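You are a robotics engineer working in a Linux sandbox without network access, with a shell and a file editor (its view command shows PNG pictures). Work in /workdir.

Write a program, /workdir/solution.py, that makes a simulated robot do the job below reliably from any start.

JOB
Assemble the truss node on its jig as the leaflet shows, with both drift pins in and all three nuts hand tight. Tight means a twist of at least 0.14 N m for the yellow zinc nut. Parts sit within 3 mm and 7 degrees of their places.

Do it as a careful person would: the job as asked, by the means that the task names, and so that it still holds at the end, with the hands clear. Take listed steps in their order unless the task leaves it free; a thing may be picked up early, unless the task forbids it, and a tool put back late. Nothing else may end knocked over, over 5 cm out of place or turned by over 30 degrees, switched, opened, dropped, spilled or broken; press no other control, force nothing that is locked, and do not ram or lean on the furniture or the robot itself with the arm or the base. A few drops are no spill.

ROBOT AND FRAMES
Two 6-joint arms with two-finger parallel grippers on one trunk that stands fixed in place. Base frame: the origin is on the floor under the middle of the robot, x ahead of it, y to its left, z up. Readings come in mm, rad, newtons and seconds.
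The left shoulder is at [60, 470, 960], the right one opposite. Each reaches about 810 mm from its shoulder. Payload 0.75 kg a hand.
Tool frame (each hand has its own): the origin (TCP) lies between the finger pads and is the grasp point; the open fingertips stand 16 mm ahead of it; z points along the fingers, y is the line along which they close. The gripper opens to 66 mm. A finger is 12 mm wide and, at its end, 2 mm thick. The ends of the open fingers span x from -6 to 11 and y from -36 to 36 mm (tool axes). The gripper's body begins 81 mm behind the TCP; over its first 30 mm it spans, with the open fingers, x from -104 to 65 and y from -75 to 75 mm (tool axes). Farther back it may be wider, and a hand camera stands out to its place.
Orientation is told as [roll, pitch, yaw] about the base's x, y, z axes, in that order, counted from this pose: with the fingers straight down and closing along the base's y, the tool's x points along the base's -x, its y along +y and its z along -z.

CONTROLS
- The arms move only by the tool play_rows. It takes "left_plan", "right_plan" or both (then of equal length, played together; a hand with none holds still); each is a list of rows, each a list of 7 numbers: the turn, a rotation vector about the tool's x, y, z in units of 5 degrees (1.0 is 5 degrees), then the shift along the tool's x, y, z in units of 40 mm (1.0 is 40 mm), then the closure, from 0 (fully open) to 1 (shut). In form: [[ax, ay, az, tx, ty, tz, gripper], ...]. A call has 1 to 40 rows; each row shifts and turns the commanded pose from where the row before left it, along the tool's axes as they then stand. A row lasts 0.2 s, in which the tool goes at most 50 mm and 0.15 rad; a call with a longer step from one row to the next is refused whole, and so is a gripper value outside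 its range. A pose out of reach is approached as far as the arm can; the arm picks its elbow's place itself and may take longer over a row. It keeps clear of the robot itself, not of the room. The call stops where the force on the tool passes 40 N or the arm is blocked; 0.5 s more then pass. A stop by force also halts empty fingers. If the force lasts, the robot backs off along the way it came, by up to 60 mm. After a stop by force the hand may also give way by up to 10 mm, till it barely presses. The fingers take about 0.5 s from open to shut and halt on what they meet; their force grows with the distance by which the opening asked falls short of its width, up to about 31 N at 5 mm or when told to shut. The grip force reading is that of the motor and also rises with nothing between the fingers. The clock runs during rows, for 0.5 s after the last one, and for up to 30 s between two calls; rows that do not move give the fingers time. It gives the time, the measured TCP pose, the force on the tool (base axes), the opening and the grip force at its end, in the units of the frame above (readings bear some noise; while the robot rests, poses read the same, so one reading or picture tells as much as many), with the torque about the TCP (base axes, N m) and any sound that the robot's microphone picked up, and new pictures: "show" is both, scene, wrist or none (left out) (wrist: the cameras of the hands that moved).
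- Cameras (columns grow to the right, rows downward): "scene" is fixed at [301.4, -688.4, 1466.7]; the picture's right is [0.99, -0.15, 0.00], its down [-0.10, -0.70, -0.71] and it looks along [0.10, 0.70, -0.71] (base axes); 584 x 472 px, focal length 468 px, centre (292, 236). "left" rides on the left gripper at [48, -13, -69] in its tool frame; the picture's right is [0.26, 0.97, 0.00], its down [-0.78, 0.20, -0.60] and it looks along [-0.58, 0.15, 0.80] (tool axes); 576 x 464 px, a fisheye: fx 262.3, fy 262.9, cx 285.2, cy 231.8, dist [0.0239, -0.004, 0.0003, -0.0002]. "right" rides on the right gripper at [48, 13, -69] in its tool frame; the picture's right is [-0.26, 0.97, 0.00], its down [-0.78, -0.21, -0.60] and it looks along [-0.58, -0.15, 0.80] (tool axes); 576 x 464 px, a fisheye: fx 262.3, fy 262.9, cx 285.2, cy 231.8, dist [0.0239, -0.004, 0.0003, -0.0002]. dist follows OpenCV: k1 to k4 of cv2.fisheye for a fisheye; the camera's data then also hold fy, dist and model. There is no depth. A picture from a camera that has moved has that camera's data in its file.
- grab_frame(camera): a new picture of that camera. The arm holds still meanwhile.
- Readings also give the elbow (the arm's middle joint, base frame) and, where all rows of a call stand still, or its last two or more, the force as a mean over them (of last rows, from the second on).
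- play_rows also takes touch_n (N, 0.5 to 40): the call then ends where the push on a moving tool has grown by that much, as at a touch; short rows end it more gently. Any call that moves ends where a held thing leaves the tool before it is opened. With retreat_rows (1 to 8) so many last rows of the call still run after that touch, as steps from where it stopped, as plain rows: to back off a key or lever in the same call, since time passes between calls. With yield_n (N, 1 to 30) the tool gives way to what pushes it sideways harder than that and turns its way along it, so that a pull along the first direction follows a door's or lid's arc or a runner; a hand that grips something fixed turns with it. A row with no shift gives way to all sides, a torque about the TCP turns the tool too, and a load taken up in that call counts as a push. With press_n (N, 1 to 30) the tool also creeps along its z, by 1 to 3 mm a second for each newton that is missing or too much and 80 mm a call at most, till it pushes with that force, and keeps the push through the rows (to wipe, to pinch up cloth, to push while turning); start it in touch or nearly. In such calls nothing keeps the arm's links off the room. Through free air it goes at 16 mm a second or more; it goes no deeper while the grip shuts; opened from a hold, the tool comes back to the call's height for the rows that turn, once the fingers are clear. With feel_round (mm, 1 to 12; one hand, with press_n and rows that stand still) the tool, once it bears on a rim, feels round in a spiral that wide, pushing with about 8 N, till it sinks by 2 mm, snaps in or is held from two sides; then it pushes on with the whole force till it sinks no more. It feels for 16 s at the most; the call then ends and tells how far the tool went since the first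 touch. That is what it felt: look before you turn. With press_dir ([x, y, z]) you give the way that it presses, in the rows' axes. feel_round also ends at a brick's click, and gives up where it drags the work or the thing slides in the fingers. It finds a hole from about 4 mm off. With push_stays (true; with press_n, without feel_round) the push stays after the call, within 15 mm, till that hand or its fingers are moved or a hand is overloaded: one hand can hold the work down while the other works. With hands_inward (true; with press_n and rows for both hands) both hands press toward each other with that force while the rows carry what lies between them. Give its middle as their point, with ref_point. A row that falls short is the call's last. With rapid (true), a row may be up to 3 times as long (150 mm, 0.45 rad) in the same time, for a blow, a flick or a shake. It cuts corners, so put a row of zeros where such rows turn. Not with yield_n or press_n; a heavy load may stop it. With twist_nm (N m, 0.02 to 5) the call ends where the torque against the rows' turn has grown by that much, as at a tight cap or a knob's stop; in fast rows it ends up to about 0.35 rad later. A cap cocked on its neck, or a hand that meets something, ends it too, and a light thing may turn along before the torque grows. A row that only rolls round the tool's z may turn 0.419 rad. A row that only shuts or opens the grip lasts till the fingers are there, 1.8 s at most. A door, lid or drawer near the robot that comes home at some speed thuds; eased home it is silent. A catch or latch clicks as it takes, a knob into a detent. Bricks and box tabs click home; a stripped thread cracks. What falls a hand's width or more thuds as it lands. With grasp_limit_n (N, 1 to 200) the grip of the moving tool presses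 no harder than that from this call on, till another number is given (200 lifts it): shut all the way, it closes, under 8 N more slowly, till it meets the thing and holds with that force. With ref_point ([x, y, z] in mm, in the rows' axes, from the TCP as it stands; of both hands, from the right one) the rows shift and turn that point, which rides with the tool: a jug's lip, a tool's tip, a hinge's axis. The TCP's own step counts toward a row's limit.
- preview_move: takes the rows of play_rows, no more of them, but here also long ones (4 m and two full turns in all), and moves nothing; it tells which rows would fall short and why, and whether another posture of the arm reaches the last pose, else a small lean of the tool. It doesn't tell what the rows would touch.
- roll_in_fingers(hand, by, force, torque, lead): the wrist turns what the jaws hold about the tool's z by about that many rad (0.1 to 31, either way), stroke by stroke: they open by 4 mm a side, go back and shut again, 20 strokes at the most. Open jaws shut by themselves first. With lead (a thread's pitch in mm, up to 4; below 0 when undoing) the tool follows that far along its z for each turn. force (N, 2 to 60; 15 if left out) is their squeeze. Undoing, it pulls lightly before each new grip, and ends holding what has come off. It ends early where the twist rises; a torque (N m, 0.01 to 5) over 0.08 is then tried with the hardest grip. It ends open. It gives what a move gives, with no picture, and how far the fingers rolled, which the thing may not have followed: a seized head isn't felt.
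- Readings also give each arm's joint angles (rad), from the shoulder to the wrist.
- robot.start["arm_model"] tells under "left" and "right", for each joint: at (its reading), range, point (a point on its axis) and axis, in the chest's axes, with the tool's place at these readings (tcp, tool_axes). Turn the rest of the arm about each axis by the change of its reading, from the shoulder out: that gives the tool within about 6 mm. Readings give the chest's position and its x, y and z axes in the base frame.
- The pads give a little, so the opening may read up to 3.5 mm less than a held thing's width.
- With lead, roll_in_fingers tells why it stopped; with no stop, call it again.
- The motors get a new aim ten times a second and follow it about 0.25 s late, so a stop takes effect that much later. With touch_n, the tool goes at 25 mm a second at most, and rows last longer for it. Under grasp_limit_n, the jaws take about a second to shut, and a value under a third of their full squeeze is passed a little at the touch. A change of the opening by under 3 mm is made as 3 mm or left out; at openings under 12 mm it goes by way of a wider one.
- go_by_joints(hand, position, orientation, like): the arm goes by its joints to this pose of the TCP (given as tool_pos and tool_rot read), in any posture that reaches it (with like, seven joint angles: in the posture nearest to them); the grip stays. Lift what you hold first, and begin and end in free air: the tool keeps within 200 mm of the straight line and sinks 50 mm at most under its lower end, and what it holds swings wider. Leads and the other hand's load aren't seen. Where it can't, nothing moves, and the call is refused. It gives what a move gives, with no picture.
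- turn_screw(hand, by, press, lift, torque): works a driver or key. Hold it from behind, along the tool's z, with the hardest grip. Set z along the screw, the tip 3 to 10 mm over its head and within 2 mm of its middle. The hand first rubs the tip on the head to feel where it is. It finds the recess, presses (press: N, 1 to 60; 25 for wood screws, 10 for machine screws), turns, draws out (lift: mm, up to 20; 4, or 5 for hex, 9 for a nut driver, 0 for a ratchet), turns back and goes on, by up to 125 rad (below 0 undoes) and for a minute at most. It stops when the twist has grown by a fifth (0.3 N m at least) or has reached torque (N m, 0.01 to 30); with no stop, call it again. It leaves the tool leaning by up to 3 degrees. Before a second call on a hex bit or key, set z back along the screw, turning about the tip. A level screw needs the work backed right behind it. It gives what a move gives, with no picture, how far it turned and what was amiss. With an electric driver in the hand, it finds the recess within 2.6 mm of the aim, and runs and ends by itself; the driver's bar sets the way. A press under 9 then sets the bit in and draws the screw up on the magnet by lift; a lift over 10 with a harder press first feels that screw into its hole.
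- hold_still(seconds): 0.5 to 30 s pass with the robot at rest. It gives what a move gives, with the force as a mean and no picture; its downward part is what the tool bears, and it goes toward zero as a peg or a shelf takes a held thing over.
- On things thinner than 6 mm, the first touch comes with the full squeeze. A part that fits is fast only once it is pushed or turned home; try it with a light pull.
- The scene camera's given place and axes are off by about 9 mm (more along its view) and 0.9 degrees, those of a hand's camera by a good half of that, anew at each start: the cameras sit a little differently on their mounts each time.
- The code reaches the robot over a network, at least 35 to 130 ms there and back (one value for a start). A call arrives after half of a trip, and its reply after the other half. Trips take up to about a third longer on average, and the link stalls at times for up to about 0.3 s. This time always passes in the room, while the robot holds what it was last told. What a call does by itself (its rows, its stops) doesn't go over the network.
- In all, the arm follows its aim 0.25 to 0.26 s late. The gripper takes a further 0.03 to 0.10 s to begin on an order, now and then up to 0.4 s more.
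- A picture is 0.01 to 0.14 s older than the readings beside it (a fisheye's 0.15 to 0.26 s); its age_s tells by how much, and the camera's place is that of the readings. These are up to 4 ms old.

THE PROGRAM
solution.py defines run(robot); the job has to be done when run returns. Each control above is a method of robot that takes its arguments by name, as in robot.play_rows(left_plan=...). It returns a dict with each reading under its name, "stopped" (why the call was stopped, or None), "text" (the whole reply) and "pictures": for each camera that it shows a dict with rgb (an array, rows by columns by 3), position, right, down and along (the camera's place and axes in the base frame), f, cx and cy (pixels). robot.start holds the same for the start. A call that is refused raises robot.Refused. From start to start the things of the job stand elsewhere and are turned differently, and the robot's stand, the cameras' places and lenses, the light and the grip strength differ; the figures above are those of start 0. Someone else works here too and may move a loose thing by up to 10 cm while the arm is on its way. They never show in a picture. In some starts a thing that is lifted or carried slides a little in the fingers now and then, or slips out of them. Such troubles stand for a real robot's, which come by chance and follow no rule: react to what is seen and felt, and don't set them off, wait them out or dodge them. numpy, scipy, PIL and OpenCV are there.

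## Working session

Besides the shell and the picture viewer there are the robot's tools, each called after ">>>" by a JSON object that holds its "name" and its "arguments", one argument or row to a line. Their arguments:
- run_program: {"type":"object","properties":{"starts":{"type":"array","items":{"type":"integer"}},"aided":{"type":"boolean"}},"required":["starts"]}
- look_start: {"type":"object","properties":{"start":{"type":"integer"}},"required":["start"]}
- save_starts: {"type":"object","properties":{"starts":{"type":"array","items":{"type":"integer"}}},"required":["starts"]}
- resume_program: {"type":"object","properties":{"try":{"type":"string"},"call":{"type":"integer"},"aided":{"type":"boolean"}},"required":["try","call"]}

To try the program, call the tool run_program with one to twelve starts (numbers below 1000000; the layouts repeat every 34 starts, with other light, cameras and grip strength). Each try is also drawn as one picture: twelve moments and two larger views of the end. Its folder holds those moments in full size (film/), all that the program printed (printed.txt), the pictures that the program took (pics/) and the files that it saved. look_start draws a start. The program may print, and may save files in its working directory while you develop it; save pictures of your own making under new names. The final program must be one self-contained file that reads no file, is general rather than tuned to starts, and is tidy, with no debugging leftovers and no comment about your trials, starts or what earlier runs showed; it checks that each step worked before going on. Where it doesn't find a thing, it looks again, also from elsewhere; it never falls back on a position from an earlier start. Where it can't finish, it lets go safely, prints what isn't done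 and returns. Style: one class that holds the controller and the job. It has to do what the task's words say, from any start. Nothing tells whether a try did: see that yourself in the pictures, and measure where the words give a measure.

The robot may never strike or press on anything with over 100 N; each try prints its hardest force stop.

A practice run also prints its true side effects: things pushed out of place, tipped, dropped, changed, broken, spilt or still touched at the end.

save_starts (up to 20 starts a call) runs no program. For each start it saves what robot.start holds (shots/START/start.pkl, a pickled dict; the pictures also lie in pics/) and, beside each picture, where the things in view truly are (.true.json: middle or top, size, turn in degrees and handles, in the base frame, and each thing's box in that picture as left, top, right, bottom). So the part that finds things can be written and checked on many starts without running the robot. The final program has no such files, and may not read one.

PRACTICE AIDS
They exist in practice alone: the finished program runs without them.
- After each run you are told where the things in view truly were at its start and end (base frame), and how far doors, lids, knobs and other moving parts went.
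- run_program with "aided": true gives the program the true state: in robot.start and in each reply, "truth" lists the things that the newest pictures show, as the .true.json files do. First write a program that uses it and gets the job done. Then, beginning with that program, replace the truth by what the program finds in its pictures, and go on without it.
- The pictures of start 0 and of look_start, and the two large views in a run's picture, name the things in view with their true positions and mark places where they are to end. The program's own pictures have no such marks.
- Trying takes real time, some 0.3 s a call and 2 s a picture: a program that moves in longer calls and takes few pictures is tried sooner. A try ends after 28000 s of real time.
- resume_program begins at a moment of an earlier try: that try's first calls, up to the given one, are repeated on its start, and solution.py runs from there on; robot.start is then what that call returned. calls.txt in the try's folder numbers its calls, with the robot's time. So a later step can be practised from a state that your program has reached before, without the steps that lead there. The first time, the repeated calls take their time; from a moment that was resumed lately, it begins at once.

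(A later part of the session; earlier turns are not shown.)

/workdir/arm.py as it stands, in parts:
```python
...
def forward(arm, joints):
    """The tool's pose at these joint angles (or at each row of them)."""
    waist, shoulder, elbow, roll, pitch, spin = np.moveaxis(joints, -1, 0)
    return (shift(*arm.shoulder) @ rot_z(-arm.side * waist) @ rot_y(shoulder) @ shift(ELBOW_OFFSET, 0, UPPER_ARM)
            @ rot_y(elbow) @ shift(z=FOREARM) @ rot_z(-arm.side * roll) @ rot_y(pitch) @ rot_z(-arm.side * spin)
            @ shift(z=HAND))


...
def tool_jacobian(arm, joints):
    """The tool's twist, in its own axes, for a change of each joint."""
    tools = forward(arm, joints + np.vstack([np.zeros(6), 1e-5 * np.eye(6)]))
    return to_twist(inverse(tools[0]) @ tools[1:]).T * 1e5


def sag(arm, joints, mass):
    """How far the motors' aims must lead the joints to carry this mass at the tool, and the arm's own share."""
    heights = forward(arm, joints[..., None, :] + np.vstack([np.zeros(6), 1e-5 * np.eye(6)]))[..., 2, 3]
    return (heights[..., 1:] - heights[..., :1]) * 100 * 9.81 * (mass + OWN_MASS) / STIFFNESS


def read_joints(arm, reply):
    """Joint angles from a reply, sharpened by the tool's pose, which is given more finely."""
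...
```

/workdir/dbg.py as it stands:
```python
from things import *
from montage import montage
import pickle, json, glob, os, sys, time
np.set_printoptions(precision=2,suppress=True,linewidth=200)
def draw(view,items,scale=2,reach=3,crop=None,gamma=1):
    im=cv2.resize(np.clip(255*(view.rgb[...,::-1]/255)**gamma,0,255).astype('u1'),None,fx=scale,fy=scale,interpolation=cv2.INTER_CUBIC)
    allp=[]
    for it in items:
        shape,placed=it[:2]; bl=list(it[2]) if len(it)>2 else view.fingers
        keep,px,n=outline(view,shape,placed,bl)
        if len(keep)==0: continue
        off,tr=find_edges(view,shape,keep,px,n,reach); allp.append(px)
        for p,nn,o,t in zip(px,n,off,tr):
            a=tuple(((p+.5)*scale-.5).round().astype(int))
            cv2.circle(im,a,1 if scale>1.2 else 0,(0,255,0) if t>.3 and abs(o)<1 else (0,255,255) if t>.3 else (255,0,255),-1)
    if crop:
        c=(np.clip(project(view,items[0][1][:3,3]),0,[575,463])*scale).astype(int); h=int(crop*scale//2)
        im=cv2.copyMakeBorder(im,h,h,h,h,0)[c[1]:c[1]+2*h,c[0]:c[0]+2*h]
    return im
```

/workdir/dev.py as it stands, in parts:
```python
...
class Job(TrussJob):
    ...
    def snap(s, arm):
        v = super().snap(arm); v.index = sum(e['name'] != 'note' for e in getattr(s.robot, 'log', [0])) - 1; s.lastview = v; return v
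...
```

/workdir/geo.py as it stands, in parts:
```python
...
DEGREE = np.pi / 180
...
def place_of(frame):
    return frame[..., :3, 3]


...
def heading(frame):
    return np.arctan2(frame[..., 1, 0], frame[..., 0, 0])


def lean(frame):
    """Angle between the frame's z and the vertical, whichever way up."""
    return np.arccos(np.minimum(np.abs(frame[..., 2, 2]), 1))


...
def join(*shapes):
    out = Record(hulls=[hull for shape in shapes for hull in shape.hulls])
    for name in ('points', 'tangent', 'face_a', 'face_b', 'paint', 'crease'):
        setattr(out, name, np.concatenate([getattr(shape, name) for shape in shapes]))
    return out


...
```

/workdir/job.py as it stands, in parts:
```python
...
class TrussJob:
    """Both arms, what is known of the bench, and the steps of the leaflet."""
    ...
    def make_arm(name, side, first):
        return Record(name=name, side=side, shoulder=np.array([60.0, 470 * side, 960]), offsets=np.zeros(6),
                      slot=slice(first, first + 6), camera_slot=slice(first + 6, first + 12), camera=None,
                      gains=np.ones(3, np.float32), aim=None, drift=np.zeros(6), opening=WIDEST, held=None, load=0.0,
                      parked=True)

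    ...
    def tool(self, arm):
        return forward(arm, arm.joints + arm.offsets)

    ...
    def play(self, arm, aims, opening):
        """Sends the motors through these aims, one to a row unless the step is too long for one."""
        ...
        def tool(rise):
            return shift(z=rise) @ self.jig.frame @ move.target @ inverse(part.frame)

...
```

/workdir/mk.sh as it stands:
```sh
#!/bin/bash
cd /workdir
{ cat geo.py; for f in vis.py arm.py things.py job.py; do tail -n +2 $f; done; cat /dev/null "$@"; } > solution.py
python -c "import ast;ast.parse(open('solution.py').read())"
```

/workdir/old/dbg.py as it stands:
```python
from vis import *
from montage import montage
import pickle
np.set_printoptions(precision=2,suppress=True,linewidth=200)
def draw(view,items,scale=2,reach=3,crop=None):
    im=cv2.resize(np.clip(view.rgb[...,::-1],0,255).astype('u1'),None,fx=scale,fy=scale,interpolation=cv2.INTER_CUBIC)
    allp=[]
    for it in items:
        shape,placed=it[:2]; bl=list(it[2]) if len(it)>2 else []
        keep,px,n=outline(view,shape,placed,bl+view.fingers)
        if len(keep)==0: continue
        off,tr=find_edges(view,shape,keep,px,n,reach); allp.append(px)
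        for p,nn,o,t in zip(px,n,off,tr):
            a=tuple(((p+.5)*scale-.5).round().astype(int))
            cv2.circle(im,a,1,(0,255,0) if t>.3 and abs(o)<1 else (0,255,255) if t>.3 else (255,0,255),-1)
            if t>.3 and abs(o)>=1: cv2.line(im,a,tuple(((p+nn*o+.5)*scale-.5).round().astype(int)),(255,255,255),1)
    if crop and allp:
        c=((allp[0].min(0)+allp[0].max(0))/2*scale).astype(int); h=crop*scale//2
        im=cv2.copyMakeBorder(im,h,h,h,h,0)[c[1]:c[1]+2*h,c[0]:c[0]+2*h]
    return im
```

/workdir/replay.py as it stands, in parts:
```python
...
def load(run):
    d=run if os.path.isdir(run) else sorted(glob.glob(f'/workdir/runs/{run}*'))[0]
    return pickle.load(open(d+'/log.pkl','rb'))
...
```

```bash
cd /workdir && cat > show.py <<'EOF'
from replay import *
def show(run, first=0, last=999):
    log=load(run); i=-1
    for e in log:
        if e['name']!='note': i+=1
        if not first<=i<=last: continue
        if e['name']=='note':
            w=e['what']
            if w=='jig': print(f"   jig v{e['view']} share {e['share']:.2f} n {e['count']:.0f} change {e['change'][:3]} {e['change'][3:]/DEGREE}")
            elif w=='held': print(f"   held {e['kind']} v{e['view']} share {e['share']:.2f} n {e['count']:.0f} change {e['change'][:3]} {e['change'][3:]/DEGREE} w {e['width']}")
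            elif w=='inspect': print(f"   inspect {e['kind']} v{e['view']} share {e['share']:.2f} n {e['count']:.0f} change {e['change']} at {e['frame'][:3,3]} onjig {e['onjig'][:3,3]} yaw {heading(e['onjig'])/DEGREE:.1f} lean {lean(e['onjig'])/DEGREE:.1f}")
            elif w=='go': print(f"   go {e['by']} miss {e['miss']} turn {e['turn']/DEGREE} z {e['z']:.1f}")
            elif w=='plan': print(f"   plan {e['kind']} held {e['held']} {e['arm']} cost {e['cost']:.2f} -> {e['step']} {e['target'][:3,3]} toolz {e['tool'][:3,2]} took {e['took']:.1f}")
            elif w=='parts': print('   parts', [(k,f[:3,3].round().tolist(),round(s,2)) for k,f,s in e['parts']])
            elif w=='follow': pass
            else: print('  ',w,{k:v for k,v in e.items() if k not in('name','what')})
        elif e['name']=='refused': print(i,'refused',e['e'][:200])
        elif e['name']!='start' and ('-v' in sys.argv or e['o'].get('stopped')):
            o=e['o']; h=next((h for h in('left','right') if h+'_plan' in e['k']),e['k'].get('hand'))
            if h: print(i,e['name'],'/'.join(e['stack'][-4:]),len(e['k'].get(h+'_plan',[])),'t',o['t'],h,o[h+'_tool_pos'],'w',o[h+'_width'],'F',o[h+'_contact_force'],o['stopped'] or '')
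if __name__=='__main__':
    a=[x for x in sys.argv[1:] if x[0]!='-']; show(a[0],*map(int,a[1:]))
EOF
python show.py 011 20 -v; cat runs/011_start0/calls.txt | tail -5
```

```text
20 go_by_joints survey/look_round/travel/set_aim 0 t 38.1 right [318.3, -111.8, 954.4] w 66.1 F [-3.4, -4.3, -0.9] 
21 play_rows travel/follow/follow/play 23 t 43.3 right [489.9, -110.1, 956.3] w 66.1 F [-9.2, -8.5, -3.4] 
23 go_by_joints survey/look_round/travel/set_aim 0 t 44.2 right [489.2, -110.5, 954.0] w 66.1 F [-8.9, -7.4, -2.2] 
24 play_rows travel/follow/follow/play 15 t 47.9 right [570.8, -371.2, 957.3] w 66.1 F [11.9, 2.1, 0.8] 
26 go_by_joints survey/look_round/travel/set_aim 0 t 48.8 right [571.0, -371.2, 956.6] w 66.1 F [11.4, 2.4, 1.5] 
27 play_rows travel/follow/follow/play 19 t 53.2 right [380.7, -390.5, 962.4] w 66.1 F [6.1, 0.6, 1.1] 
   parts [('long brace', [320.0, 352.0, 765.0], np.float32(0.97)), ('short brace', [404.0, 341.0, 763.0], np.float32(0.82)), ('washer', [394.0, -269.0, 761.0], np.float32(0.87)), ('washer', [389.0, -327.0, 760.0], np.float32(0.93)), ('washer', [383.0, -384.0, 761.0], np.float32(0.91)), ('tube strut', [626.0, 259.0, 757.0], np.float32(0.63)), ('drift pin', [469.0, -374.0, 793.0], np.float32(0.82)), ('drift pin', [484.0, -375.0, 782.0], np.float32(0.5)), ('nut', [496.0, -42.0, 757.0], np.float32(0.51)), ('nut', [627.0, -176.0, 747.0], np.float32(0.58)), ('nut', [531.0, -93.0, 756.0], np.float32(0.41))]
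   plan tube strut held False left cost 2.94 -> tube strut [135.  -0.  40.] toolz [ 0.33  0.2  -0.92] took 0.0
29 go_by_joints travel/park/travel/set_aim 0 t 73.5 right [379.3, -390.5, 962.5] w 66.1 F [1.9, 0.4, -0.9] 
30 play_rows travel/follow/follow/play 11 t 76.3 right [332.0, -453.7, 951.2] w 66.1 F [4.8, 0.2, 1.1] 
31 go_by_joints do_step/pick/travel/set_aim 0 t 77.1 left [329.6, 451.0, 952.3] w 66.1 F [1.0, 0.0, -0.1] 
32 play_rows travel/follow/follow/play 36 t 84.9 left [621.4, 268.6, 805.7] w 66.1 F [-5.3, 2.8, 1.2] 
   jig v33 share 0.71 n 134 change [ 0.1   0.24 -0.03] [-0.05 -0.01  0.06]
   inspect tube strut v33 share 0.64 n 140 change [ 0.99 -0.35 -0.26] at [626.61 258.94 756.8 ] onjig [264.92 279.71  16.89] yaw 94.2 lean 0.4
   plan tube strut held False left cost 3.06 -> tube strut [135.  -0.  40.] toolz [ 0.32  0.2  -0.93] took 0.2
34 play_rows go/follow/follow/play 4 t 87.4 left [622.0, 267.5, 783.4] w 66.1 F [-7.1, 2.7, 1.2] 
   go pick miss [-0.56  0.62 -1.21] turn [-0.08  0.23  0.26] z 784.0
35 play_rows go/follow/follow/play 4 t 88.8 left [622.9, 266.7, 775.3] w 44.1 F [-6.6, 3.0, 2.0] 
   go settle miss [ 0.26 -0.25  0.64] turn [ 0.02 -0.1  -0.25] z 774.0
36 play_rows go/follow/follow/play 7 t 90.8 left [623.0, 266.4, 763.6] w 44.1 F [-7.9, 4.3, 2.6] 
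   go pick miss [ 0.39 -0.57  0.9 ] turn [ 0.05 -0.14 -0.21] z 762.0
37 play_rows do_step/pick/set_fingers/play 2 t 92.1 left [624.2, 267.3, 763.7] w 33.6 F [-8.8, 4.1, 2.3] 
38 play_rows go/follow/follow/play 8 t 94.8 left [617.9, 270.7, 769.5] w 33.6 F [1.8, -0.6, -2.8] stopped in row 8 (left hand): the arm was blocked; the commanded pose is now the measured one
39 go_by_joints follow/follow/play/set_aim 0 t 95.6 left [619.6, 272.9, 770.7] w 33.6 F [4.2, -2.3, -9.2] 
35 88.8 s play_rows
36 90.8 s play_rows
37 92.1 s play_rows
38 94.8 s play_rows
39 95.6 s go_by_joints
```

View /workdir/runs/011_start0/film.png

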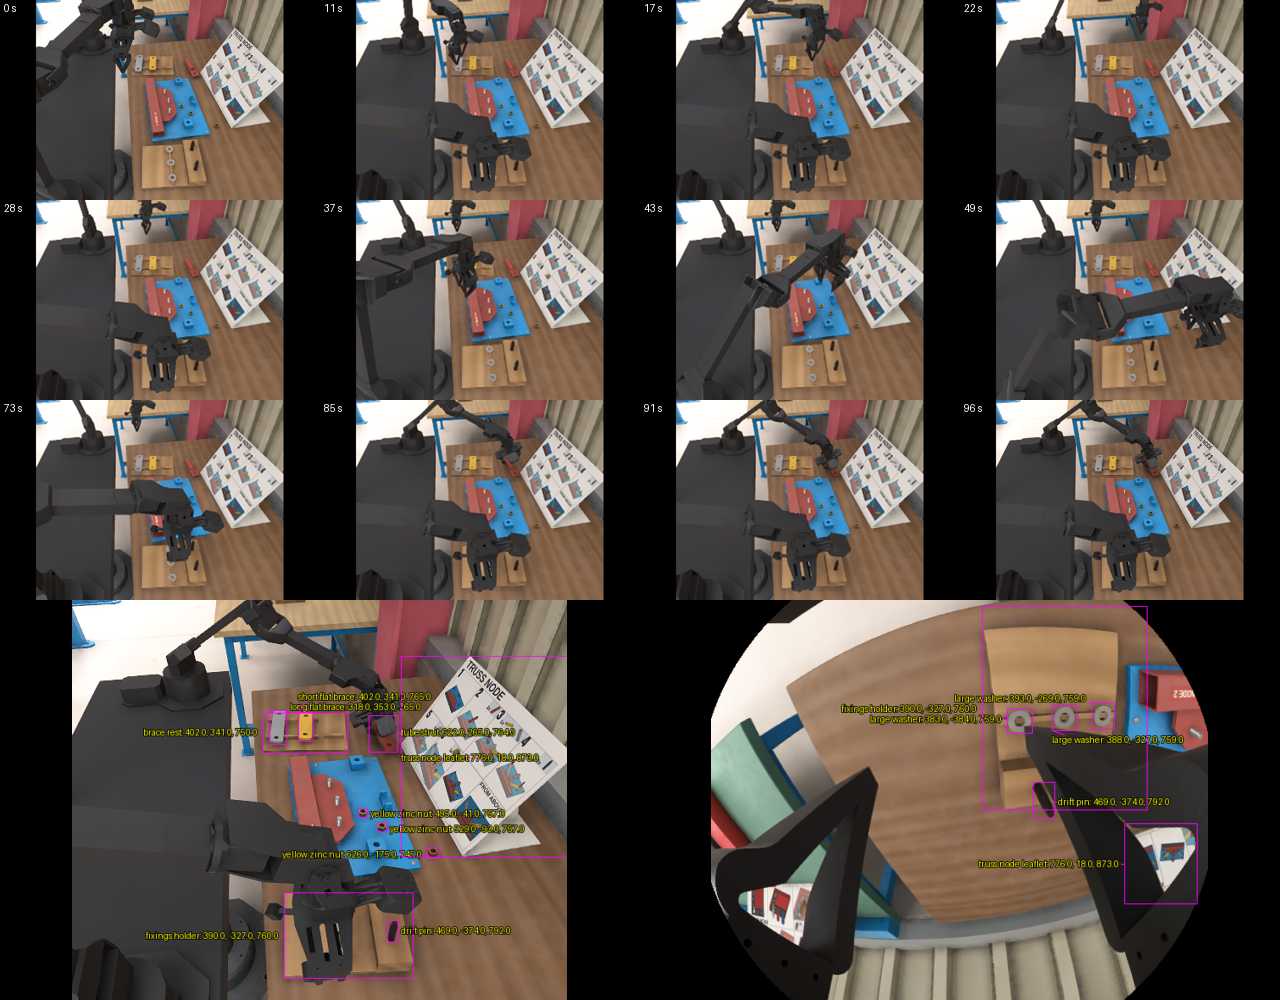

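```bash
cd /workdir && cat > tmp/f1.py <<'EOF'
from replay import *
np.set_printoptions(precision=3)
log=load('011'); calls=[e for e in log if e['name']!='note']
arm=TrussJob.make_arm('left',1,0)
for i in range(35,40):
    e=calls[i]; print(i,e['name'],e['o']['text'][:600] if i>=38 else '')
    print('   aim before',e['state']['left']['aim'],'drift',e['state']['left']['drift'],'q',read_joints(arm,e['o']), e['o']['left_ft_torque'],e['o']['left_gripper_force'])
print(np.array(calls[38]['k']['left_plan']))
q=read_joints(arm,calls[37]['o'])
print('sag',sag(arm,q,0.38)-sag(arm,q,0), place_of(forward(arm,q+sag(arm,q,0.38)-sag(arm,q,0))-forward(arm,q)))
print(calls[39]['k'])
EOF
python tmp/f1.py
```

```text
35 play_rows 
   aim before [ 0.45   0.949  0.992 -0.384  1.011 -0.801] drift [-0.001 -0.002 -0.006  0.01   0.003 -0.001] q [ 0.453  0.974  1.003 -0.387  0.999 -0.787] [0.12, 0.1, 0.03] 0.1
36 play_rows 
   aim before [ 0.451  0.967  0.989 -0.385  0.996 -0.787] drift [-0.001 -0.002 -0.004  0.01   0.003 -0.002] q [ 0.453  0.996  1.    -0.391  0.981 -0.78 ] [-0.02, 0.05, 0.02] 0.4
37 play_rows 
   aim before [ 0.451  0.989  0.989 -0.394  0.976 -0.779] drift [-0.001 -0.002 -0.004  0.01   0.003 -0.002] q [ 0.45   0.998  0.997 -0.39   0.98  -0.782] [-0.03, -0.13, -0.02] 31.1
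38 play_rows t: 94.8
left_tool_pos: [617.9, 270.7, 769.5]
left_tool_rot: [0.307, 0.185, -1.403]
left_contact_force: [1.8, -0.6, -2.8]
left_ft_torque: [0.06, 0.07, 0.05]
left_width: 33.6
left_gripper_force: 30.7
left_joint angles: [0.45, 0.993, 0.0, 0.979, -0.377, 1.047, -0.812]
left_elbow: [315.7, 346.1, 1074.0]
right_tool_pos: [330.7, -454.2, 950.9]
right_tool_rot: [-0.045, -0.012, 0.059]
right_contact_force: [2.0, 0.9, 0.3]
right_ft_torque: [0.01, 0.05, 0.0]
right_width: 66.1
right_gripper_force: 0.1
right_joint angles: [0.093, -0.22, 0.0, 2.187, -0.051, 1.168, 0.052]
right_elbow: [52.0, -471.0, 1266.1]

   aim before [ 0.451  0.989  0.989 -0.394  0.976 -0.779] drift [-0.001 -0.002 -0.004  0.01   0.003 -0.002] q [ 0.451  0.993  0.979 -0.376  1.047 -0.812] [0.06, 0.07, 0.05] 30.7
39 go_by_joints t: 95.6
left_tool_pos: [619.6, 272.9, 770.7]
left_tool_rot: [0.318, 0.198, -1.405]
left_contact_force: [4.2, -2.3, -9.2]
left_ft_torque: [-0.14, 0.0, 0.0]
left_width: 33.6
left_gripper_force: 30.9
left_joint angles: [0.45, 0.993, 0.0, 0.979, -0.394, 1.047, -0.808]
left_elbow: [315.7, 346.1, 1074.0]
right_tool_pos: [330.0, -454.4, 950.9]
right_tool_rot: [-0.047, -0.007, 0.058]
right_contact_force: [-1.8, -0.4, -0.3]
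right_ft_torque: [0.05, -0.15, -0.03]
right_width: 66.1
right_gripper_force: 0.0
right_joint angles: [0.093, -0.22, 0.0, 2.187, -0.051, 1.171, 0.052]
right_elbow: [52.0, -471.0, 126
   aim before [ 0.451  0.86   0.969 -0.385  1.039 -0.815] drift [-0.001 -0.002 -0.004  0.01   0.003 -0.002] q [ 0.451  0.993  0.979 -0.394  1.047 -0.808] [-0.14, 0.0, 0.0] 30.9
[[-0.355 -0.184 -0.073 -0.006  0.349 -0.497  1.   ]
 [-0.356 -0.182 -0.074 -0.002  0.349 -0.497  1.   ]
 [-0.007 -0.003 -0.003  0.024  0.061 -0.151  1.   ]
 [-0.     0.001 -0.     0.037  0.078 -0.21   1.   ]
 [ 0.012  0.009  0.005  0.041  0.067 -0.202  1.   ]
 [-0.092 -0.056 -0.037 -0.006  0.132 -0.186  1.   ]
 [-0.001 -0.    -0.     0.009  0.02  -0.053  1.   ]
 [ 0.     0.     0.     0.     0.     0.     1.   ]]
sag [ 0.    -0.039 -0.01  -0.014 -0.004  0.   ] [11.003 -3.078 27.662]
{'hand': 'left', 'position': [633.5058441598853, 266.94030194672246, 810.8456868763703], 'orientation': [0.3837001522395017, 0.15620548630356823, -1.399823195763263], 'like': [0.4505756535790093, 0.9346319003855242, 0.0, 0.9639541053786264, -0.3985068640969334, 1.0431345374331529, -0.8116796834942506]}
```

```bash
cd /workdir && cat > tmp/x1.py <<'EOF'
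class Job(Job):
    def run(s):
        try: print(len(open('/workdir/runs/011_start0/log.pkl','rb').read()))
        except Exception as e: print(e)
        np.set_printoptions(precision=3,suppress=True,linewidth=200)
        a=s.arms[0]; a.aim=np.array([0.451,0.989,0.989,-0.394,0.976,-0.779]); a.opening=0
        for k in range(16):
            try: s.play(a,[a.aim+[0,-0.012,0,0,0,0]]*2,0)
            except RuntimeError as e: print(e); break
            o=s.robot.log[-1]['o']
            print(k,a.joints[1:3],(a.aim-a.joints)*1000,o['left_tool_pos'][2],o['left_contact_force'])
        s.snap(a)
EOF
./mk.sh dev.py tmp/x1.py
```

```text
(no output)
```

>>> {"name": "resume_program", "arguments": {
  "try": "011_start0",
  "call": 37
}}

```text
start 0: the program ran to its end; ended at 108 s after 17 calls; force stops 0; side effects: node strut is still touched; picture: runs/012_start0/film.png
truly, at the start (base frame, mm): long flat brace middle [318.0, 353.0, 765.0], turned -98.0 degrees; short flat brace middle [402.0, 341.0, 765.0], turned -98.0 degrees; tube strut middle [624.0, 260.0, 757.0], turned 4.0 degrees; drift pin middle [476.0, -295.0, 792.0], turned -95.0 degrees; drift pin middle [469.0, -374.0, 792.0], turned -95.0 degrees; large washer middle [393.0, -269.0, 759.0], turned -95.0 degrees; large washer middle [388.0, -327.0, 759.0], turned -95.0 degrees; large washer middle [383.0, -384.0, 759.0], turned -95.0 degrees; yellow zinc nut middle [495.0, -41.0, 757.0], turned -89.0 degrees; yellow zinc nut middle [626.0, -175.0, 745.0], turned -173.0 degrees; yellow zinc nut middle [529.0, -93.0, 757.0], turned 176.0 degrees; brace rest middle [402.0, 341.0, 750.0], turned -98.0 degrees; fixings holder middle [390.0, -327.0, 760.0], turned -95.0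 degrees
truly, at the end (base frame, mm): long flat brace middle [318.0, 353.0, 765.0], turned -98.0 degrees; short flat brace middle [402.0, 341.0, 765.0], turned -98.0 degrees; tube strut middle [647.0, 248.0, 846.0], turned 6.0 degrees; drift pin middle [469.0, -374.0, 792.0], turned -95.0 degrees; large washer middle [393.0, -269.0, 759.0], turned -95.0 degrees; large washer middle [388.0, -327.0, 759.0], turned -95.0 degrees; large washer middle [383.0, -384.0, 759.0], turned -95.0 degrees; yellow zinc nut middle [495.0, -41.0, 757.0], turned -89.0 degrees; yellow zinc nut middle [626.0, -175.0, 745.0], turned -173.0 degrees; yellow zinc nut middle [529.0, -93.0, 757.0], turned 176.0 degrees; fixings holder middle [390.0, -327.0, 760.0], turned -95.0 degrees; truss node leaflet middle [776.0, 18.0, 873.0], turned -88.0 degrees; brace rest middle [402.0, 341.0, 750.0], turned -98.0 degrees
5038507
0 [0.998 0.996] [  0.919 -21.084  -7.325  -4.883  -4.1     3.103] 763.6 [-1.5, -0.1, 1.4]
1 [0.998 0.996] [  0.799 -33.126  -6.94   -4.74   -4.242   1.132] 763.7 [0.4, -0.7, -3.7]
2 [0.999 0.99 ] [  0.809 -45.527  -1.     -4.288  -9.805   1.128] 765.2 [-2.6, 1.9, -4.6]
3 [0.998 0.992] [  0.869 -56.993  -2.508  -7.591  -4.964   2.822] 765.0 [6.1, -2.3, -8.6]
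4 [0.99  0.992] [  0.997 -61.081  -2.662  -7.433  -8.752   2.953] 769.6 [4.3, -2.0, -7.7]
5 [0.976 0.992] [  0.758 -59.053  -2.719  -5.602  -8.123   0.097] 778.1 [9.0, -5.4, -7.6]
6 [0.966 0.992] [  0.834 -60.62   -2.584  -6.038  -7.646  -1.457] 784.4 [7.4, -4.8, -8.0]
7 [0.952 0.992] [  1.26  -58.821  -3.153  -5.315  -7.286  -0.953] 792.6 [10.0, -4.9, -8.1]
8 [0.942 0.992] [  0.501 -61.439  -2.531  -4.906  -8.145  -0.786] 798.5 [7.0, -4.3, -8.2]
9 [0.933 0.991] [  0.403 -63.617  -2.085  -5.666  -9.848  -1.076] 804.5 [4.8, -2.0, -7.7]
10 [0.917 0.991] [  0.325 -60.213  -2.171  -5.306  -6.535   1.132] 814.0 [11.0, -6.1, -7.3]
11 [0.905 0.993] [  0.392 -59.57   -3.744  -3.21   -7.205  -4.323] 821.3 [9.0, -3.7, -7.2]
12 [0.892 0.993] [ -0.056 -58.504  -4.322  -3.8    -7.486  -2.843] 829.1 [10.9, -5.3, -6.9]
13 [0.877 0.995] [ -0.636 -56.165  -5.601  -3.499  -5.268  -3.04 ] 837.6 [12.6, -5.8, -6.4]
14 [0.868 0.995] [ -0.49  -59.285  -5.501  -3.571  -6.299  -3.518] 843.0 [10.7, -5.7, -6.9]
15 [0.855 0.994] [ -1.165 -57.721  -5.384  -4.103  -5.927  -3.054] 851.4 [10.2, -5.5, -6.6]
```

```bash
cd /workdir && cat > tmp/x1.py <<'EOF'
class Job(Job):
    def run(s):
        np.set_printoptions(precision=3,suppress=True,linewidth=200)
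        a=s.arms[0]; a0=a.aim=np.array([0.451,0.989,0.989,-0.394,0.976,-0.779]); a.opening=0
        def tr(name,d):
            t0=s.robot.log[-1]['o']['t']
            n=len(s.robot.log)
            try: s.play(a,[a0+[0,-x/1000,0,0,0,0] for x in d],0)
            except RuntimeError as e: print(str(e)[20:60])
            o=s.robot.log[n]['o']
            print(name,len(s.robot.log[n]['k']['left_plan']),round(o['t']-t0,1),read_joints(a,o)[1:3],o['left_tool_pos'][2],o['left_contact_force'])
        def back():
            s.play(a,list(np.linspace(a.aim,a0+[0,-0.02,0,0,0,0],12)),0); s.play(a,[a0]*2,0)
        tr('jump55',[28,55,55,55,55,55]); tr('lift',[62,72,84,96,108,120,125,125]); back()
        tr('slow',list(np.linspace(0,125,12))+[125]); back()
        tr('fast no zero',[35,70,78,90,102,114,125]); back()
        tr('fast zero',[35,70,78,90,102,114,125,125]); back()
        tr('fast zeros',[35,70,78,90,102,114,125,125,125,125,125]); back()
EOF
./mk.sh dev.py tmp/x1.py
```

```text
(no output)
```

>>> {"name": "resume_program", "arguments": {
  "try": "011_start0",
  "call": 37
}}

```text
start 0: the program ran to its end; ended at 126 s after 16 calls; force stops 0; side effects: node strut is still touched; picture: runs/013_start0/film.png
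truly, at the start (base frame, mm): long flat brace middle [318.0, 353.0, 765.0], turned -98.0 degrees; short flat brace middle [402.0, 341.0, 765.0], turned -98.0 degrees; tube strut middle [624.0, 260.0, 757.0], turned 4.0 degrees; drift pin middle [476.0, -295.0, 792.0], turned -95.0 degrees; drift pin middle [469.0, -374.0, 792.0], turned -95.0 degrees; large washer middle [393.0, -269.0, 759.0], turned -95.0 degrees; large washer middle [388.0, -327.0, 759.0], turned -95.0 degrees; large washer middle [383.0, -384.0, 759.0], turned -95.0 degrees; yellow zinc nut middle [495.0, -41.0, 757.0], turned -89.0 degrees; yellow zinc nut middle [626.0, -175.0, 745.0], turned -173.0 degrees; yellow zinc nut middle [529.0, -93.0, 757.0], turned 176.0 degrees; brace rest middle [402.0, 341.0, 750.0], turned -98.0 degrees; fixings holder middle [390.0, -327.0, 760.0], turned -95.0 degrees
truly, at the end (base frame, mm): long flat brace middle [318.0, 353.0, 765.0], turned -98.0 degrees; short flat brace middle [402.0, 341.0, 765.0], turned -98.0 degrees; tube strut middle [626.0, 256.0, 757.0], turned 6.0 degrees; drift pin middle [469.0, -374.0, 792.0], turned -95.0 degrees; large washer middle [393.0, -269.0, 759.0], turned -95.0 degrees; large washer middle [388.0, -327.0, 759.0], turned -95.0 degrees; large washer middle [383.0, -384.0, 759.0], turned -95.0 degrees; yellow zinc nut middle [495.0, -41.0, 757.0], turned -89.0 degrees; yellow zinc nut middle [626.0, -175.0, 745.0], turned -173.0 degrees; yellow zinc nut middle [529.0, -93.0, 757.0], turned 176.0 degrees; brace rest middle [402.0, 341.0, 750.0], turned -98.0 degrees; fixings holder middle [390.0, -327.0, 760.0], turned -95.0 degrees; truss node leaflet middle [776.0, 18.0, 873.0], turned -88.0 degrees
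jump55 6 1.8 [0.993 0.995] 766.7 [3.2, -1.3, -8.8]
lift 8 2.2 [0.921 0.998] 810.1 [10.2, -3.9, -6.5]
slow 13 3.2 [0.926 0.993] 807.7 [7.4, -3.7, -7.2]
fast no zero 7 2.0 [0.926 0.993] 807.9 [4.4, -2.1, -7.9]
fast zero 8 2.2 [0.993 0.991] 768.4 [27.5, -13.2, -19.2]
fast zeros 11 2.8 [1.002 0.986] 764.5 [24.0, -11.8, -20.2]
```

```bash
cd /workdir && cat > tmp/x1.py <<'EOF'
class Job(Job):
    def run(s):
        np.set_printoptions(precision=2,suppress=True,linewidth=200)
        a=s.arms[0]; a0=a.aim=np.array([0.451,0.989,0.989,-0.394,0.976,-0.779]); a.opening=0
        def rep(name,o):
            q=read_joints(a,o); T=forward(a,q); J=tool_jacobian(a,q); R=T[:3,:3]
            tau=J.T@np.r_[R.T@o['left_contact_force']/1000,R.T@o['left_ft_torque']]
            print(name,o['t'],'lag',((a.aim-q)*1000).round(),'tau',tau,o['left_tool_pos'][2])
            return (a.aim-q)[1]<-0.09
        def tr(name,d):
            n=len(s.robot.log)
            try: s.play(a,[a0+[0,-x/1000,0,0,0,0] for x in d],0)
            except RuntimeError as e: print(str(e)[20:60])
            if rep(name,s.robot.log[n]['o']):
                s.robot.grab_frame(camera='scene'); s.snap(a)
                rep('  hold',s.robot.hold_still(seconds=1)); rep('  hold',s.robot.hold_still(seconds=3))
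        def back():
            s.play(a,list(np.linspace(a.aim,a0+[0,-0.02,0,0,0,0],12)),0); s.play(a,[a0]*2,0)
        for k in range(4):
            tr('fast',[35,70,78,90,102,114,125,125]); back()
            tr('slow',list(np.linspace(0,125,12))+[125]); back()
EOF
./mk.sh dev.py tmp/x1.py
```

```text
(no output)
```

>>> {"name": "resume_program", "arguments": {
  "try": "011_start0",
  "call": 37
}}

```text
start 0: the program ran to its end; ended at 105 s after 7 calls; force stops 1, the hardest at 40 N; side effects: node strut is still touched; picture: runs/014_start0/film.png
truly, at the start (base frame, mm): long flat brace middle [318.0, 353.0, 765.0], turned -98.0 degrees; short flat brace middle [402.0, 341.0, 765.0], turned -98.0 degrees; tube strut middle [624.0, 260.0, 757.0], turned 4.0 degrees; drift pin middle [476.0, -295.0, 792.0], turned -95.0 degrees; drift pin middle [469.0, -374.0, 792.0], turned -95.0 degrees; large washer middle [393.0, -269.0, 759.0], turned -95.0 degrees; large washer middle [388.0, -327.0, 759.0], turned -95.0 degrees; large washer middle [383.0, -384.0, 759.0], turned -95.0 degrees; yellow zinc nut middle [495.0, -41.0, 757.0], turned -89.0 degrees; yellow zinc nut middle [626.0, -175.0, 745.0], turned -173.0 degrees; yellow zinc nut middle [529.0, -93.0, 757.0], turned 176.0 degrees; brace rest middle [402.0, 341.0, 750.0], turned -98.0 degrees; fixings holder middle [390.0, -327.0, 760.0], turned -95.0 degrees
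truly, at the end (base frame, mm): long flat brace middle [318.0, 353.0, 765.0], turned -98.0 degrees; short flat brace middle [402.0, 341.0, 765.0], turned -98.0 degrees; tube strut middle [629.0, 257.0, 757.0], turned 6.0 degrees; drift pin middle [469.0, -374.0, 792.0], turned -95.0 degrees; large washer middle [393.0, -269.0, 759.0], turned -95.0 degrees; large washer middle [388.0, -327.0, 759.0], turned -95.0 degrees; large washer middle [383.0, -384.0, 759.0], turned -95.0 degrees; yellow zinc nut middle [495.0, -41.0, 757.0], turned -89.0 degrees; yellow zinc nut middle [626.0, -175.0, 745.0], turned -173.0 degrees; yellow zinc nut middle [529.0, -93.0, 757.0], turned 176.0 degrees; brace rest middle [402.0, 341.0, 750.0], turned -98.0 degrees; fixings holder middle [390.0, -327.0, 760.0], turned -95.0 degrees; truss node leaflet middle [776.0, 18.0, 873.0], turned -88.0 degrees
fast 94.3 lag [  -1. -129.   -9.   -2.   -3.   -4.] tau [ 2.09  5.66 -3.99  0.4  -5.92  0.03] 766.4
  hold 96.7 lag [  -2. -130.   -8.   -5.   -4.   -5.] tau [ 0.14  0.97  0.09  0.05 -0.28 -0.02] 765.7
  hold 100.3 lag [  -2. -130.  -11.   -6.   -2.   -4.] tau [ 0.5   1.74  0.82  0.25  0.01 -0.01] 764.8
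Traceback (most recent call last):
  File "solution.py", line 1360, in run
    r.job = Job(r); r.job.run()
                    ~~~~~~~~~^^
  File "solution.py", line 1418, in run
    tr('fast',[35,70,78,90,102,114,125,125]); back()
                                              ~~~~^^
  File "solution.py", line 1416, in back
    s.play(a,list(np.linspace(a.aim,a0+[0,-0.02,0,0,0,0],12)),0); s.play(a,[a0]*2,0)
    ~~~~~~^^^^^^^^^^^^^^^^^^^^^^^^^^^^^^^^^^^^^^^^^^^^^^^^^^^^^^
  File "solution.py", line 807, in play
    raise RuntimeError(f"the {arm.name} arm was stopped: {reply['stopped']}")
RuntimeError: the left arm was stopped: stopped in row 12 (left hand): the force on the tool passed its limit at 40 N (the readings are from after the stop); the commanded pose is now the measured one
```

```bash
cd /workdir && cat > tmp/f1.py <<'EOF'
from replay import *
for run in ('013','014'):
  log=load(run); calls=[e for e in log if e['name']!='note']
  for i,e in enumerate(calls[1:]):
    o=e['o']
    if 'text' in o:
        extra=[l for l in o['text'].split('\n') if not l.startswith(('right_','left_','t:','chest'))]
        print(i,e['name'],o['t'],o['left_tool_pos'],o['left_contact_force'],o['left_ft_torque'],o['left_joint angles'],extra,[k for k in o if not k.startswith(('right_','left_'))])
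EOF
python tmp/f1.py
```

```text
0 play_rows 93.9 [624.4, 267.3, 766.7] [3.2, -1.3, -8.8] [-0.07, -0.11, -0.08] [0.45, 0.993, 0.0, 0.995, -0.389, 0.986, -0.78] ["left joints allow a turn about the tool's z of: [2.269, -3.84]"] ['stopped', 'text', 't', "left joints allow a turn about the tool's z of", 'chest position', 'chest axes', 'pictures']
1 play_rows 96.1 [636.3, 261.4, 810.1] [10.2, -3.9, -6.5] [-0.05, -0.02, -0.02] [0.45, 0.92, 0.0, 0.998, -0.391, 0.979, -0.777] ["left joints allow a turn about the tool's z of: [2.269, -3.84]"] ['stopped', 'text', 't', "left joints allow a turn about the tool's z of", 'chest position', 'chest axes', 'pictures']
2 play_rows 99.1 [626.3, 265.3, 772.3] [-0.3, 0.1, -0.8] [0.0, 0.12, 0.07] [0.452, 0.981, 0.0, 1.004, -0.391, 0.972, -0.775] ["left joints allow a turn about the tool's z of: [2.269, -3.84]"] ['stopped', 'text', 't', "left joints allow a turn about the tool's z of", 'chest position', 'chest axes', 'pictures']
3 play_rows 100.1 [623.9, 266.7, 763.5] [-7.0, 4.7, 1.7] [-0.11, -0.17, -0.08] [0.452, 0.997, 0.0, 1.0, -0.391, 0.976, -0.775] ["left joints allow a turn about the tool's z of: [2.269, -3.84]"] ['stopped', 'text', 't', "left joints allow a turn about the tool's z of", 'chest position', 'chest axes', 'pictures']
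4 play_rows 103.3 [635.0, 260.8, 807.7] [7.4, -3.7, -7.2] [0.01, 0.12, 0.06] [0.452, 0.925, 0.0, 0.993, -0.387, 0.986, -0.778] ["left joints allow a turn about the tool's z of: [2.269, -3.84]"] ['stopped', 'text', 't', "left joints allow a turn about the tool's z of", 'chest position', 'chest axes', 'pictures']
5 play_rows 106.3 [624.5, 265.7, 770.4] [-7.2, 3.8, -3.4] [-0.06, -0.09, -0.05] [0.452, 0.984, 0.0, 0.998, -0.389, 0.983, -0.773] ["left joints allow a turn about the tool's z of: [2.269, -3.84]"] ['stopped', 'text', 't', "left joints allow a turn about the tool's z of", 'chest position', 'chest axes', 'pictures']
6 play_rows 107.3 [623.3, 266.4, 763.4] [-7.3, 3.4, 4.3] [-0.03, 0.12, 0.06] [0.452, 0.998, 0.0, 0.997, -0.391, 0.984, -0.775] ["left joints allow a turn about the tool's z of: [2.269, -3.84]"] ['stopped', 'text', 't', "left joints allow a turn about the tool's z of", 'chest position', 'chest axes', 'pictures']
7 play_rows 109.3 [635.1, 261.1, 807.9] [4.4, -2.1, -7.9] [-0.11, -0.1, 0.01] [0.452, 0.927, 0.0, 0.993, -0.391, 0.986, -0.775] ["left joints allow a turn about the tool's z of: [2.269, -3.84]"] ['stopped', 'text', 't', "left joints allow a turn about the tool's z of", 'chest position', 'chest axes', 'pictures']
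8 play_rows 112.4 [626.2, 265.1, 772.8] [-1.7, 0.8, -1.9] [0.03, 0.1, 0.02] [0.452, 0.984, 0.0, 0.995, -0.391, 0.983, -0.771] ["left joints allow a turn about the tool's z of: [2.269, -3.84]"] ['stopped', 'text', 't', "left joints allow a turn about the tool's z of", 'chest position', 'chest axes', 'pictures']
9 play_rows 113.4 [623.6, 266.2, 763.5] [-7.1, 2.6, 0.8] [-0.2, -0.11, -0.06] [0.452, 0.998, 0.0, 0.995, -0.391, 0.983, -0.773] ["left joints allow a turn about the tool's z of: [2.269, -3.84]"] ['stopped', 'text', 't', "left joints allow a turn about the tool's z of", 'chest position', 'chest axes', 'pictures']
10 play_rows 115.6 [625.3, 265.6, 768.4] [27.5, -13.2, -19.2] [0.02, 0.04, 0.01] [0.452, 0.993, 0.0, 0.991, -0.391, 0.986, -0.771] ["left joints allow a turn about the tool's z of: [2.269, -3.84]"] ['stopped', 'text', 't', "left joints allow a turn about the tool's z of", 'chest position', 'chest axes', 'pictures']
11 play_rows 118.6 [625.1, 264.4, 768.7] [-8.4, 4.3, -1.7] [-0.17, -0.08, -0.07] [0.456, 0.993, 0.0, 0.988, -0.391, 0.988, -0.77] ["left joints allow a turn about the tool's z of: [2.269, -3.84]"] ['stopped', 'text', 't', "left joints allow a turn about the tool's z of", 'chest position', 'chest axes', 'pictures']
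12 play_rows 119.6 [624.3, 264.9, 763.6] [-8.8, 3.9, 3.0] [-0.11, -0.09, -0.05] [0.456, 1.005, 0.0, 0.981, -0.394, 0.993, -0.77] ["left joints allow a turn about the tool's z of: [2.269, -3.84]"] ['stopped', 'text', 't', "left joints allow a turn about the tool's z of", 'chest position', 'chest axes', 'pictures']
13 play_rows 122.4 [623.7, 265.0, 764.5] [24.0, -11.8, -20.2] [-0.12, -0.07, -0.1] [0.456, 1.002, 0.0, 0.986, -0.391, 0.991, -0.771] ["left joints allow a turn about the tool's z of: [2.269, -3.84]"] ['stopped', 'text', 't', "left joints allow a turn about the tool's z of", 'chest position', 'chest axes', 'pictures']
14 play_rows 125.4 [623.2, 264.2, 764.7] [-4.0, 2.3, -3.5] [-0.06, -0.09, -0.03] [0.456, 0.997, 0.0, 0.995, -0.391, 0.983, -0.768] ["left joints allow a turn about the tool's z of: [2.269, -3.84]"] ['stopped', 'text', 't', "left joints allow a turn about the tool's z of", 'chest position', 'chest axes', 'pictures']
15 play_rows 126.4 [623.1, 264.4, 763.2] [-3.3, 0.8, 2.0] [-0.12, 0.08, 0.05] [0.456, 0.998, 0.0, 0.995, -0.393, 0.983, -0.763] ["left joints allow a turn about the tool's z of: [2.269, -3.84]"] ['stopped', 'text', 't', "left joints allow a turn about the tool's z of", 'chest position', 'chest axes', 'pictures']
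0 play_rows 94.3 [624.6, 266.0, 766.4] [30.7, -14.9, -20.3] [-0.02, 0.17, 0.06] [0.452, 0.993, 0.0, 0.997, -0.393, 0.979, -0.775] ["left joints allow a turn about the tool's z of: [2.269, -3.84]"] ['stopped', 'text', 't', "left joints allow a turn about the tool's z of", 'chest position', 'chest axes', 'pictures']Traceback (most recent call last):
  File "/workdir/tmp/f1.py", line 8, in <module>
    print(i,e['name'],o['t'],o['left_tool_pos'],o['left_contact_force'],o['left_ft_torque'],o['left_joint angles'],extra,[k for k in o if not k.startswith(('right_','left_'))])
                      ~^^^^^
KeyError: 't'
```

```bash
cd /workdir && ls runs/014_start0/pics runs/014_start0/film && python - <<'EOF'
from replay import *
fs=sorted(glob.glob('runs/014_start0/pics/*.png'))
ims=[cv2.imread(f) for f in fs[-2:]]
print(fs)
ims[0]=cv2.resize(ims[0][40:272,230:518],None,fx=2,fy=2,interpolation=cv2.INTER_CUBIC)
cv2.imwrite('tmp/o.png',np.hstack([i[:464,:576] for i in ims]))
EOF
```

```text
runs/014_start0/film:
00_91s.png
01_91s.png
02_94s.png
03_94s.png
04_94s.png
05_94s.png
06_100s.png
07_100s.png
08_100s.png
09_100s.png
10_105s.png
11_105s.png

runs/014_start0/pics:
051_scene.json
051_scene.png
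052_left.json
052_left.png
['runs/014_start0/pics/051_scene.png', 'runs/014_start0/pics/052_left.png']
```

View /workdir/tmp/o.png

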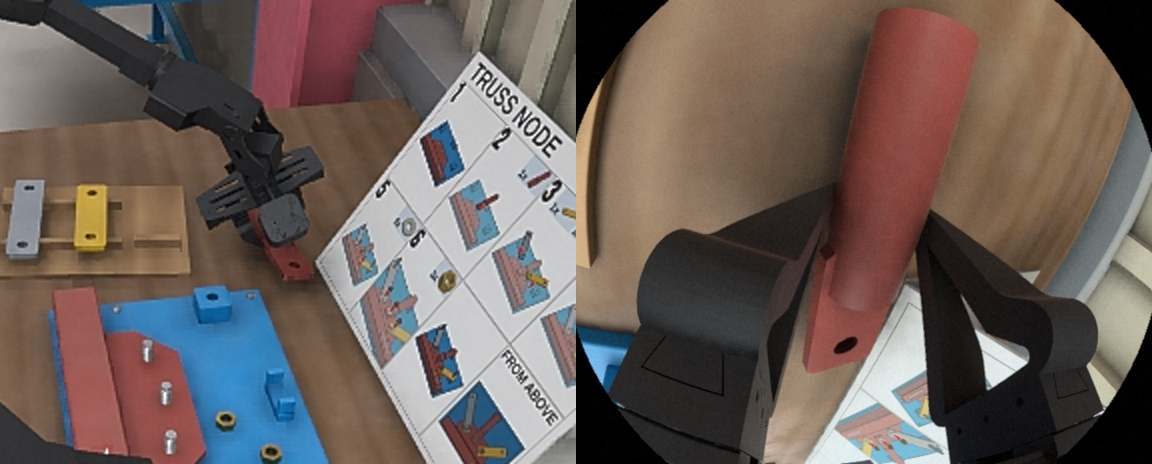

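```bash
cd /workdir && cat > tmp/x1.py <<'EOF'
class Job(Job):
    def run(s):
        np.set_printoptions(precision=2,suppress=True,linewidth=200)
        a=s.arms[0]; a0=a.aim=np.array([0.451,0.989,0.989,-0.394,0.976,-0.779]); a.opening=0
        def rep(name):
            print(name,'lag',((a.aim-a.joints)*1000).round()[1:3],'q',a.joints[1:3],'z',s.tool(a)[2,3].round())
        def to(q,n): s.play(a,list(np.linspace(a.aim,q,n+1)[1:])+[q],0)
        to(a0+[0,-0.16,0,0,0,0],16); rep('up')
        a1=a.aim.copy(); a1[0]=0.15; to(a1,10)
        for elbow,sh in ((0.989,0.83),(0.6,1.0),(1.4,0.6)):
            b=a1.copy(); b[1]=sh; b[2]=elbow; to(b,30); rep('base')
            for d,n in ((0.1,10),(0.1,5),(0.1,3),(0.1,2),(0.3,5)):
                try:
                    to(b+[0,-d,0,0,0,0],n); rep(f'  {d}/{n}'); to(b,8)
                except RuntimeError as e: print(d,n,str(e)[20:80]); rep('after'); to(b,20); rep('again')
EOF
./mk.sh dev.py tmp/x1.py
```

```text
(no output)
```

>>> {"name": "resume_program", "arguments": {
  "try": "011_start0",
  "call": 37
}}

```text
start 0: the program ran to its end; ended at 171 s after 31 calls; force stops 5, the hardest at 40 N; side effects: node strut is still touched; picture: runs/015_start0/film.png
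truly, at the start (base frame, mm): long flat brace middle [318.0, 353.0, 765.0], turned -98.0 degrees; short flat brace middle [402.0, 341.0, 765.0], turned -98.0 degrees; tube strut middle [624.0, 260.0, 757.0], turned 4.0 degrees; drift pin middle [476.0, -295.0, 792.0], turned -95.0 degrees; drift pin middle [469.0, -374.0, 792.0], turned -95.0 degrees; large washer middle [393.0, -269.0, 759.0], turned -95.0 degrees; large washer middle [388.0, -327.0, 759.0], turned -95.0 degrees; large washer middle [383.0, -384.0, 759.0], turned -95.0 degrees; yellow zinc nut middle [495.0, -41.0, 757.0], turned -89.0 degrees; yellow zinc nut middle [626.0, -175.0, 745.0], turned -173.0 degrees; yellow zinc nut middle [529.0, -93.0, 757.0], turned 176.0 degrees; brace rest middle [402.0, 341.0, 750.0], turned -98.0 degrees; fixings holder middle [390.0, -327.0, 760.0], turned -95.0 degrees
truly, at the end (base frame, mm): long flat brace middle [318.0, 353.0, 765.0], turned -98.0 degrees; short flat brace middle [402.0, 341.0, 765.0], turned -98.0 degrees; tube strut middle [705.0, 431.0, 798.0], turned 23.0 degrees; drift pin middle [469.0, -374.0, 792.0], turned -95.0 degrees; large washer middle [393.0, -269.0, 759.0], turned -95.0 degrees; large washer middle [388.0, -327.0, 759.0], turned -95.0 degrees; large washer middle [383.0, -384.0, 759.0], turned -95.0 degrees; yellow zinc nut middle [495.0, -41.0, 757.0], turned -89.0 degrees; yellow zinc nut middle [626.0, -175.0, 745.0], turned -173.0 degrees; yellow zinc nut middle [529.0, -93.0, 757.0], turned 176.0 degrees; fixings holder middle [390.0, -327.0, 760.0], turned -95.0 degrees; brace rest middle [402.0, 341.0, 750.0], turned -98.0 degrees; truss node leaflet middle [776.0, 18.0, 873.0], turned -88.0 degrees
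up lag [-56.  -8.] q [0.88 1.  ] z 832.0
base lag [-42. -23.] q [0.87 1.01] z 836.0
  0.1/10 lag [-57. -13.] q [0.79 1.  ] z 891.0
  0.1/5 lag [-49. -13.] q [0.78 1.  ] z 896.0
  0.1/3 lag [-105.  -15.] q [0.83 1.  ] z 861.0
  0.1/2 lag [-110.   -6.] q [0.84 1.  ] z 860.0
0.3 5 pped: stopped in row 4 (left hand): the force on the tool pa
after lag [-21.  -6.] q [0.85 1.  ] z 854.0
again lag [-16. -14.] q [0.85 1.  ] z 854.0
base lag [-13. -30.] q [1.01 0.63] z 887.0
  0.1/10 lag [-113.   -8.] q [1.01 0.61] z 894.0
  0.1/5 lag [-120.   -3.] q [1.02 0.6 ] z 892.0
0.1 5 pped: stopped in row 2 (left hand): the force on the tool pa
after lag [-24.  -7.] q [1.02 0.6 ] z 890.0
again lag [-20. -18.] q [1.02 0.62] z 886.0
0.1 3 pped: stopped in row 4 (left hand): the force on the tool pa
after lag [-24. -21.] q [1.02 0.63] z 881.0
again lag [-22. -10.] q [1.02 0.61] z 886.0
  0.1/2 lag [-122.   -9.] q [1.02 0.61] z 888.0
0.3 5 pped: stopped in row 4 (left hand): the force on the tool pa
after lag [-24.  -6.] q [1.02 0.65] z 876.0
again lag [-23. -14.] q [1.02 0.61] z 884.0
Traceback (most recent call last):
  File "solution.py", line 1360, in run
    r.job = Job(r); r.job.run()
                    ~~~~~~~~~^^
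  File "solution.py", line 1409, in run
    b=a1.copy(); b[1]=sh; b[2]=elbow; to(b,30); rep('base')
                                      ~~^^^^^^
  File "solution.py", line 1405, in to
    def to(q,n): s.play(a,list(np.linspace(a.aim,q,n+1)[1:])+[q],0)
                 ~~~~~~^^^^^^^^^^^^^^^^^^^^^^^^^^^^^^^^^^^^^^^^^^^^
  File "solution.py", line 807, in play
    raise RuntimeError(f"the {arm.name} arm was stopped: {reply['stopped']}")
RuntimeError: the left arm was stopped: stopped in row 10 (left hand): the force on the tool passed its limit at 40 N (the readings are from after the stop); the commanded pose is now the measured one
```

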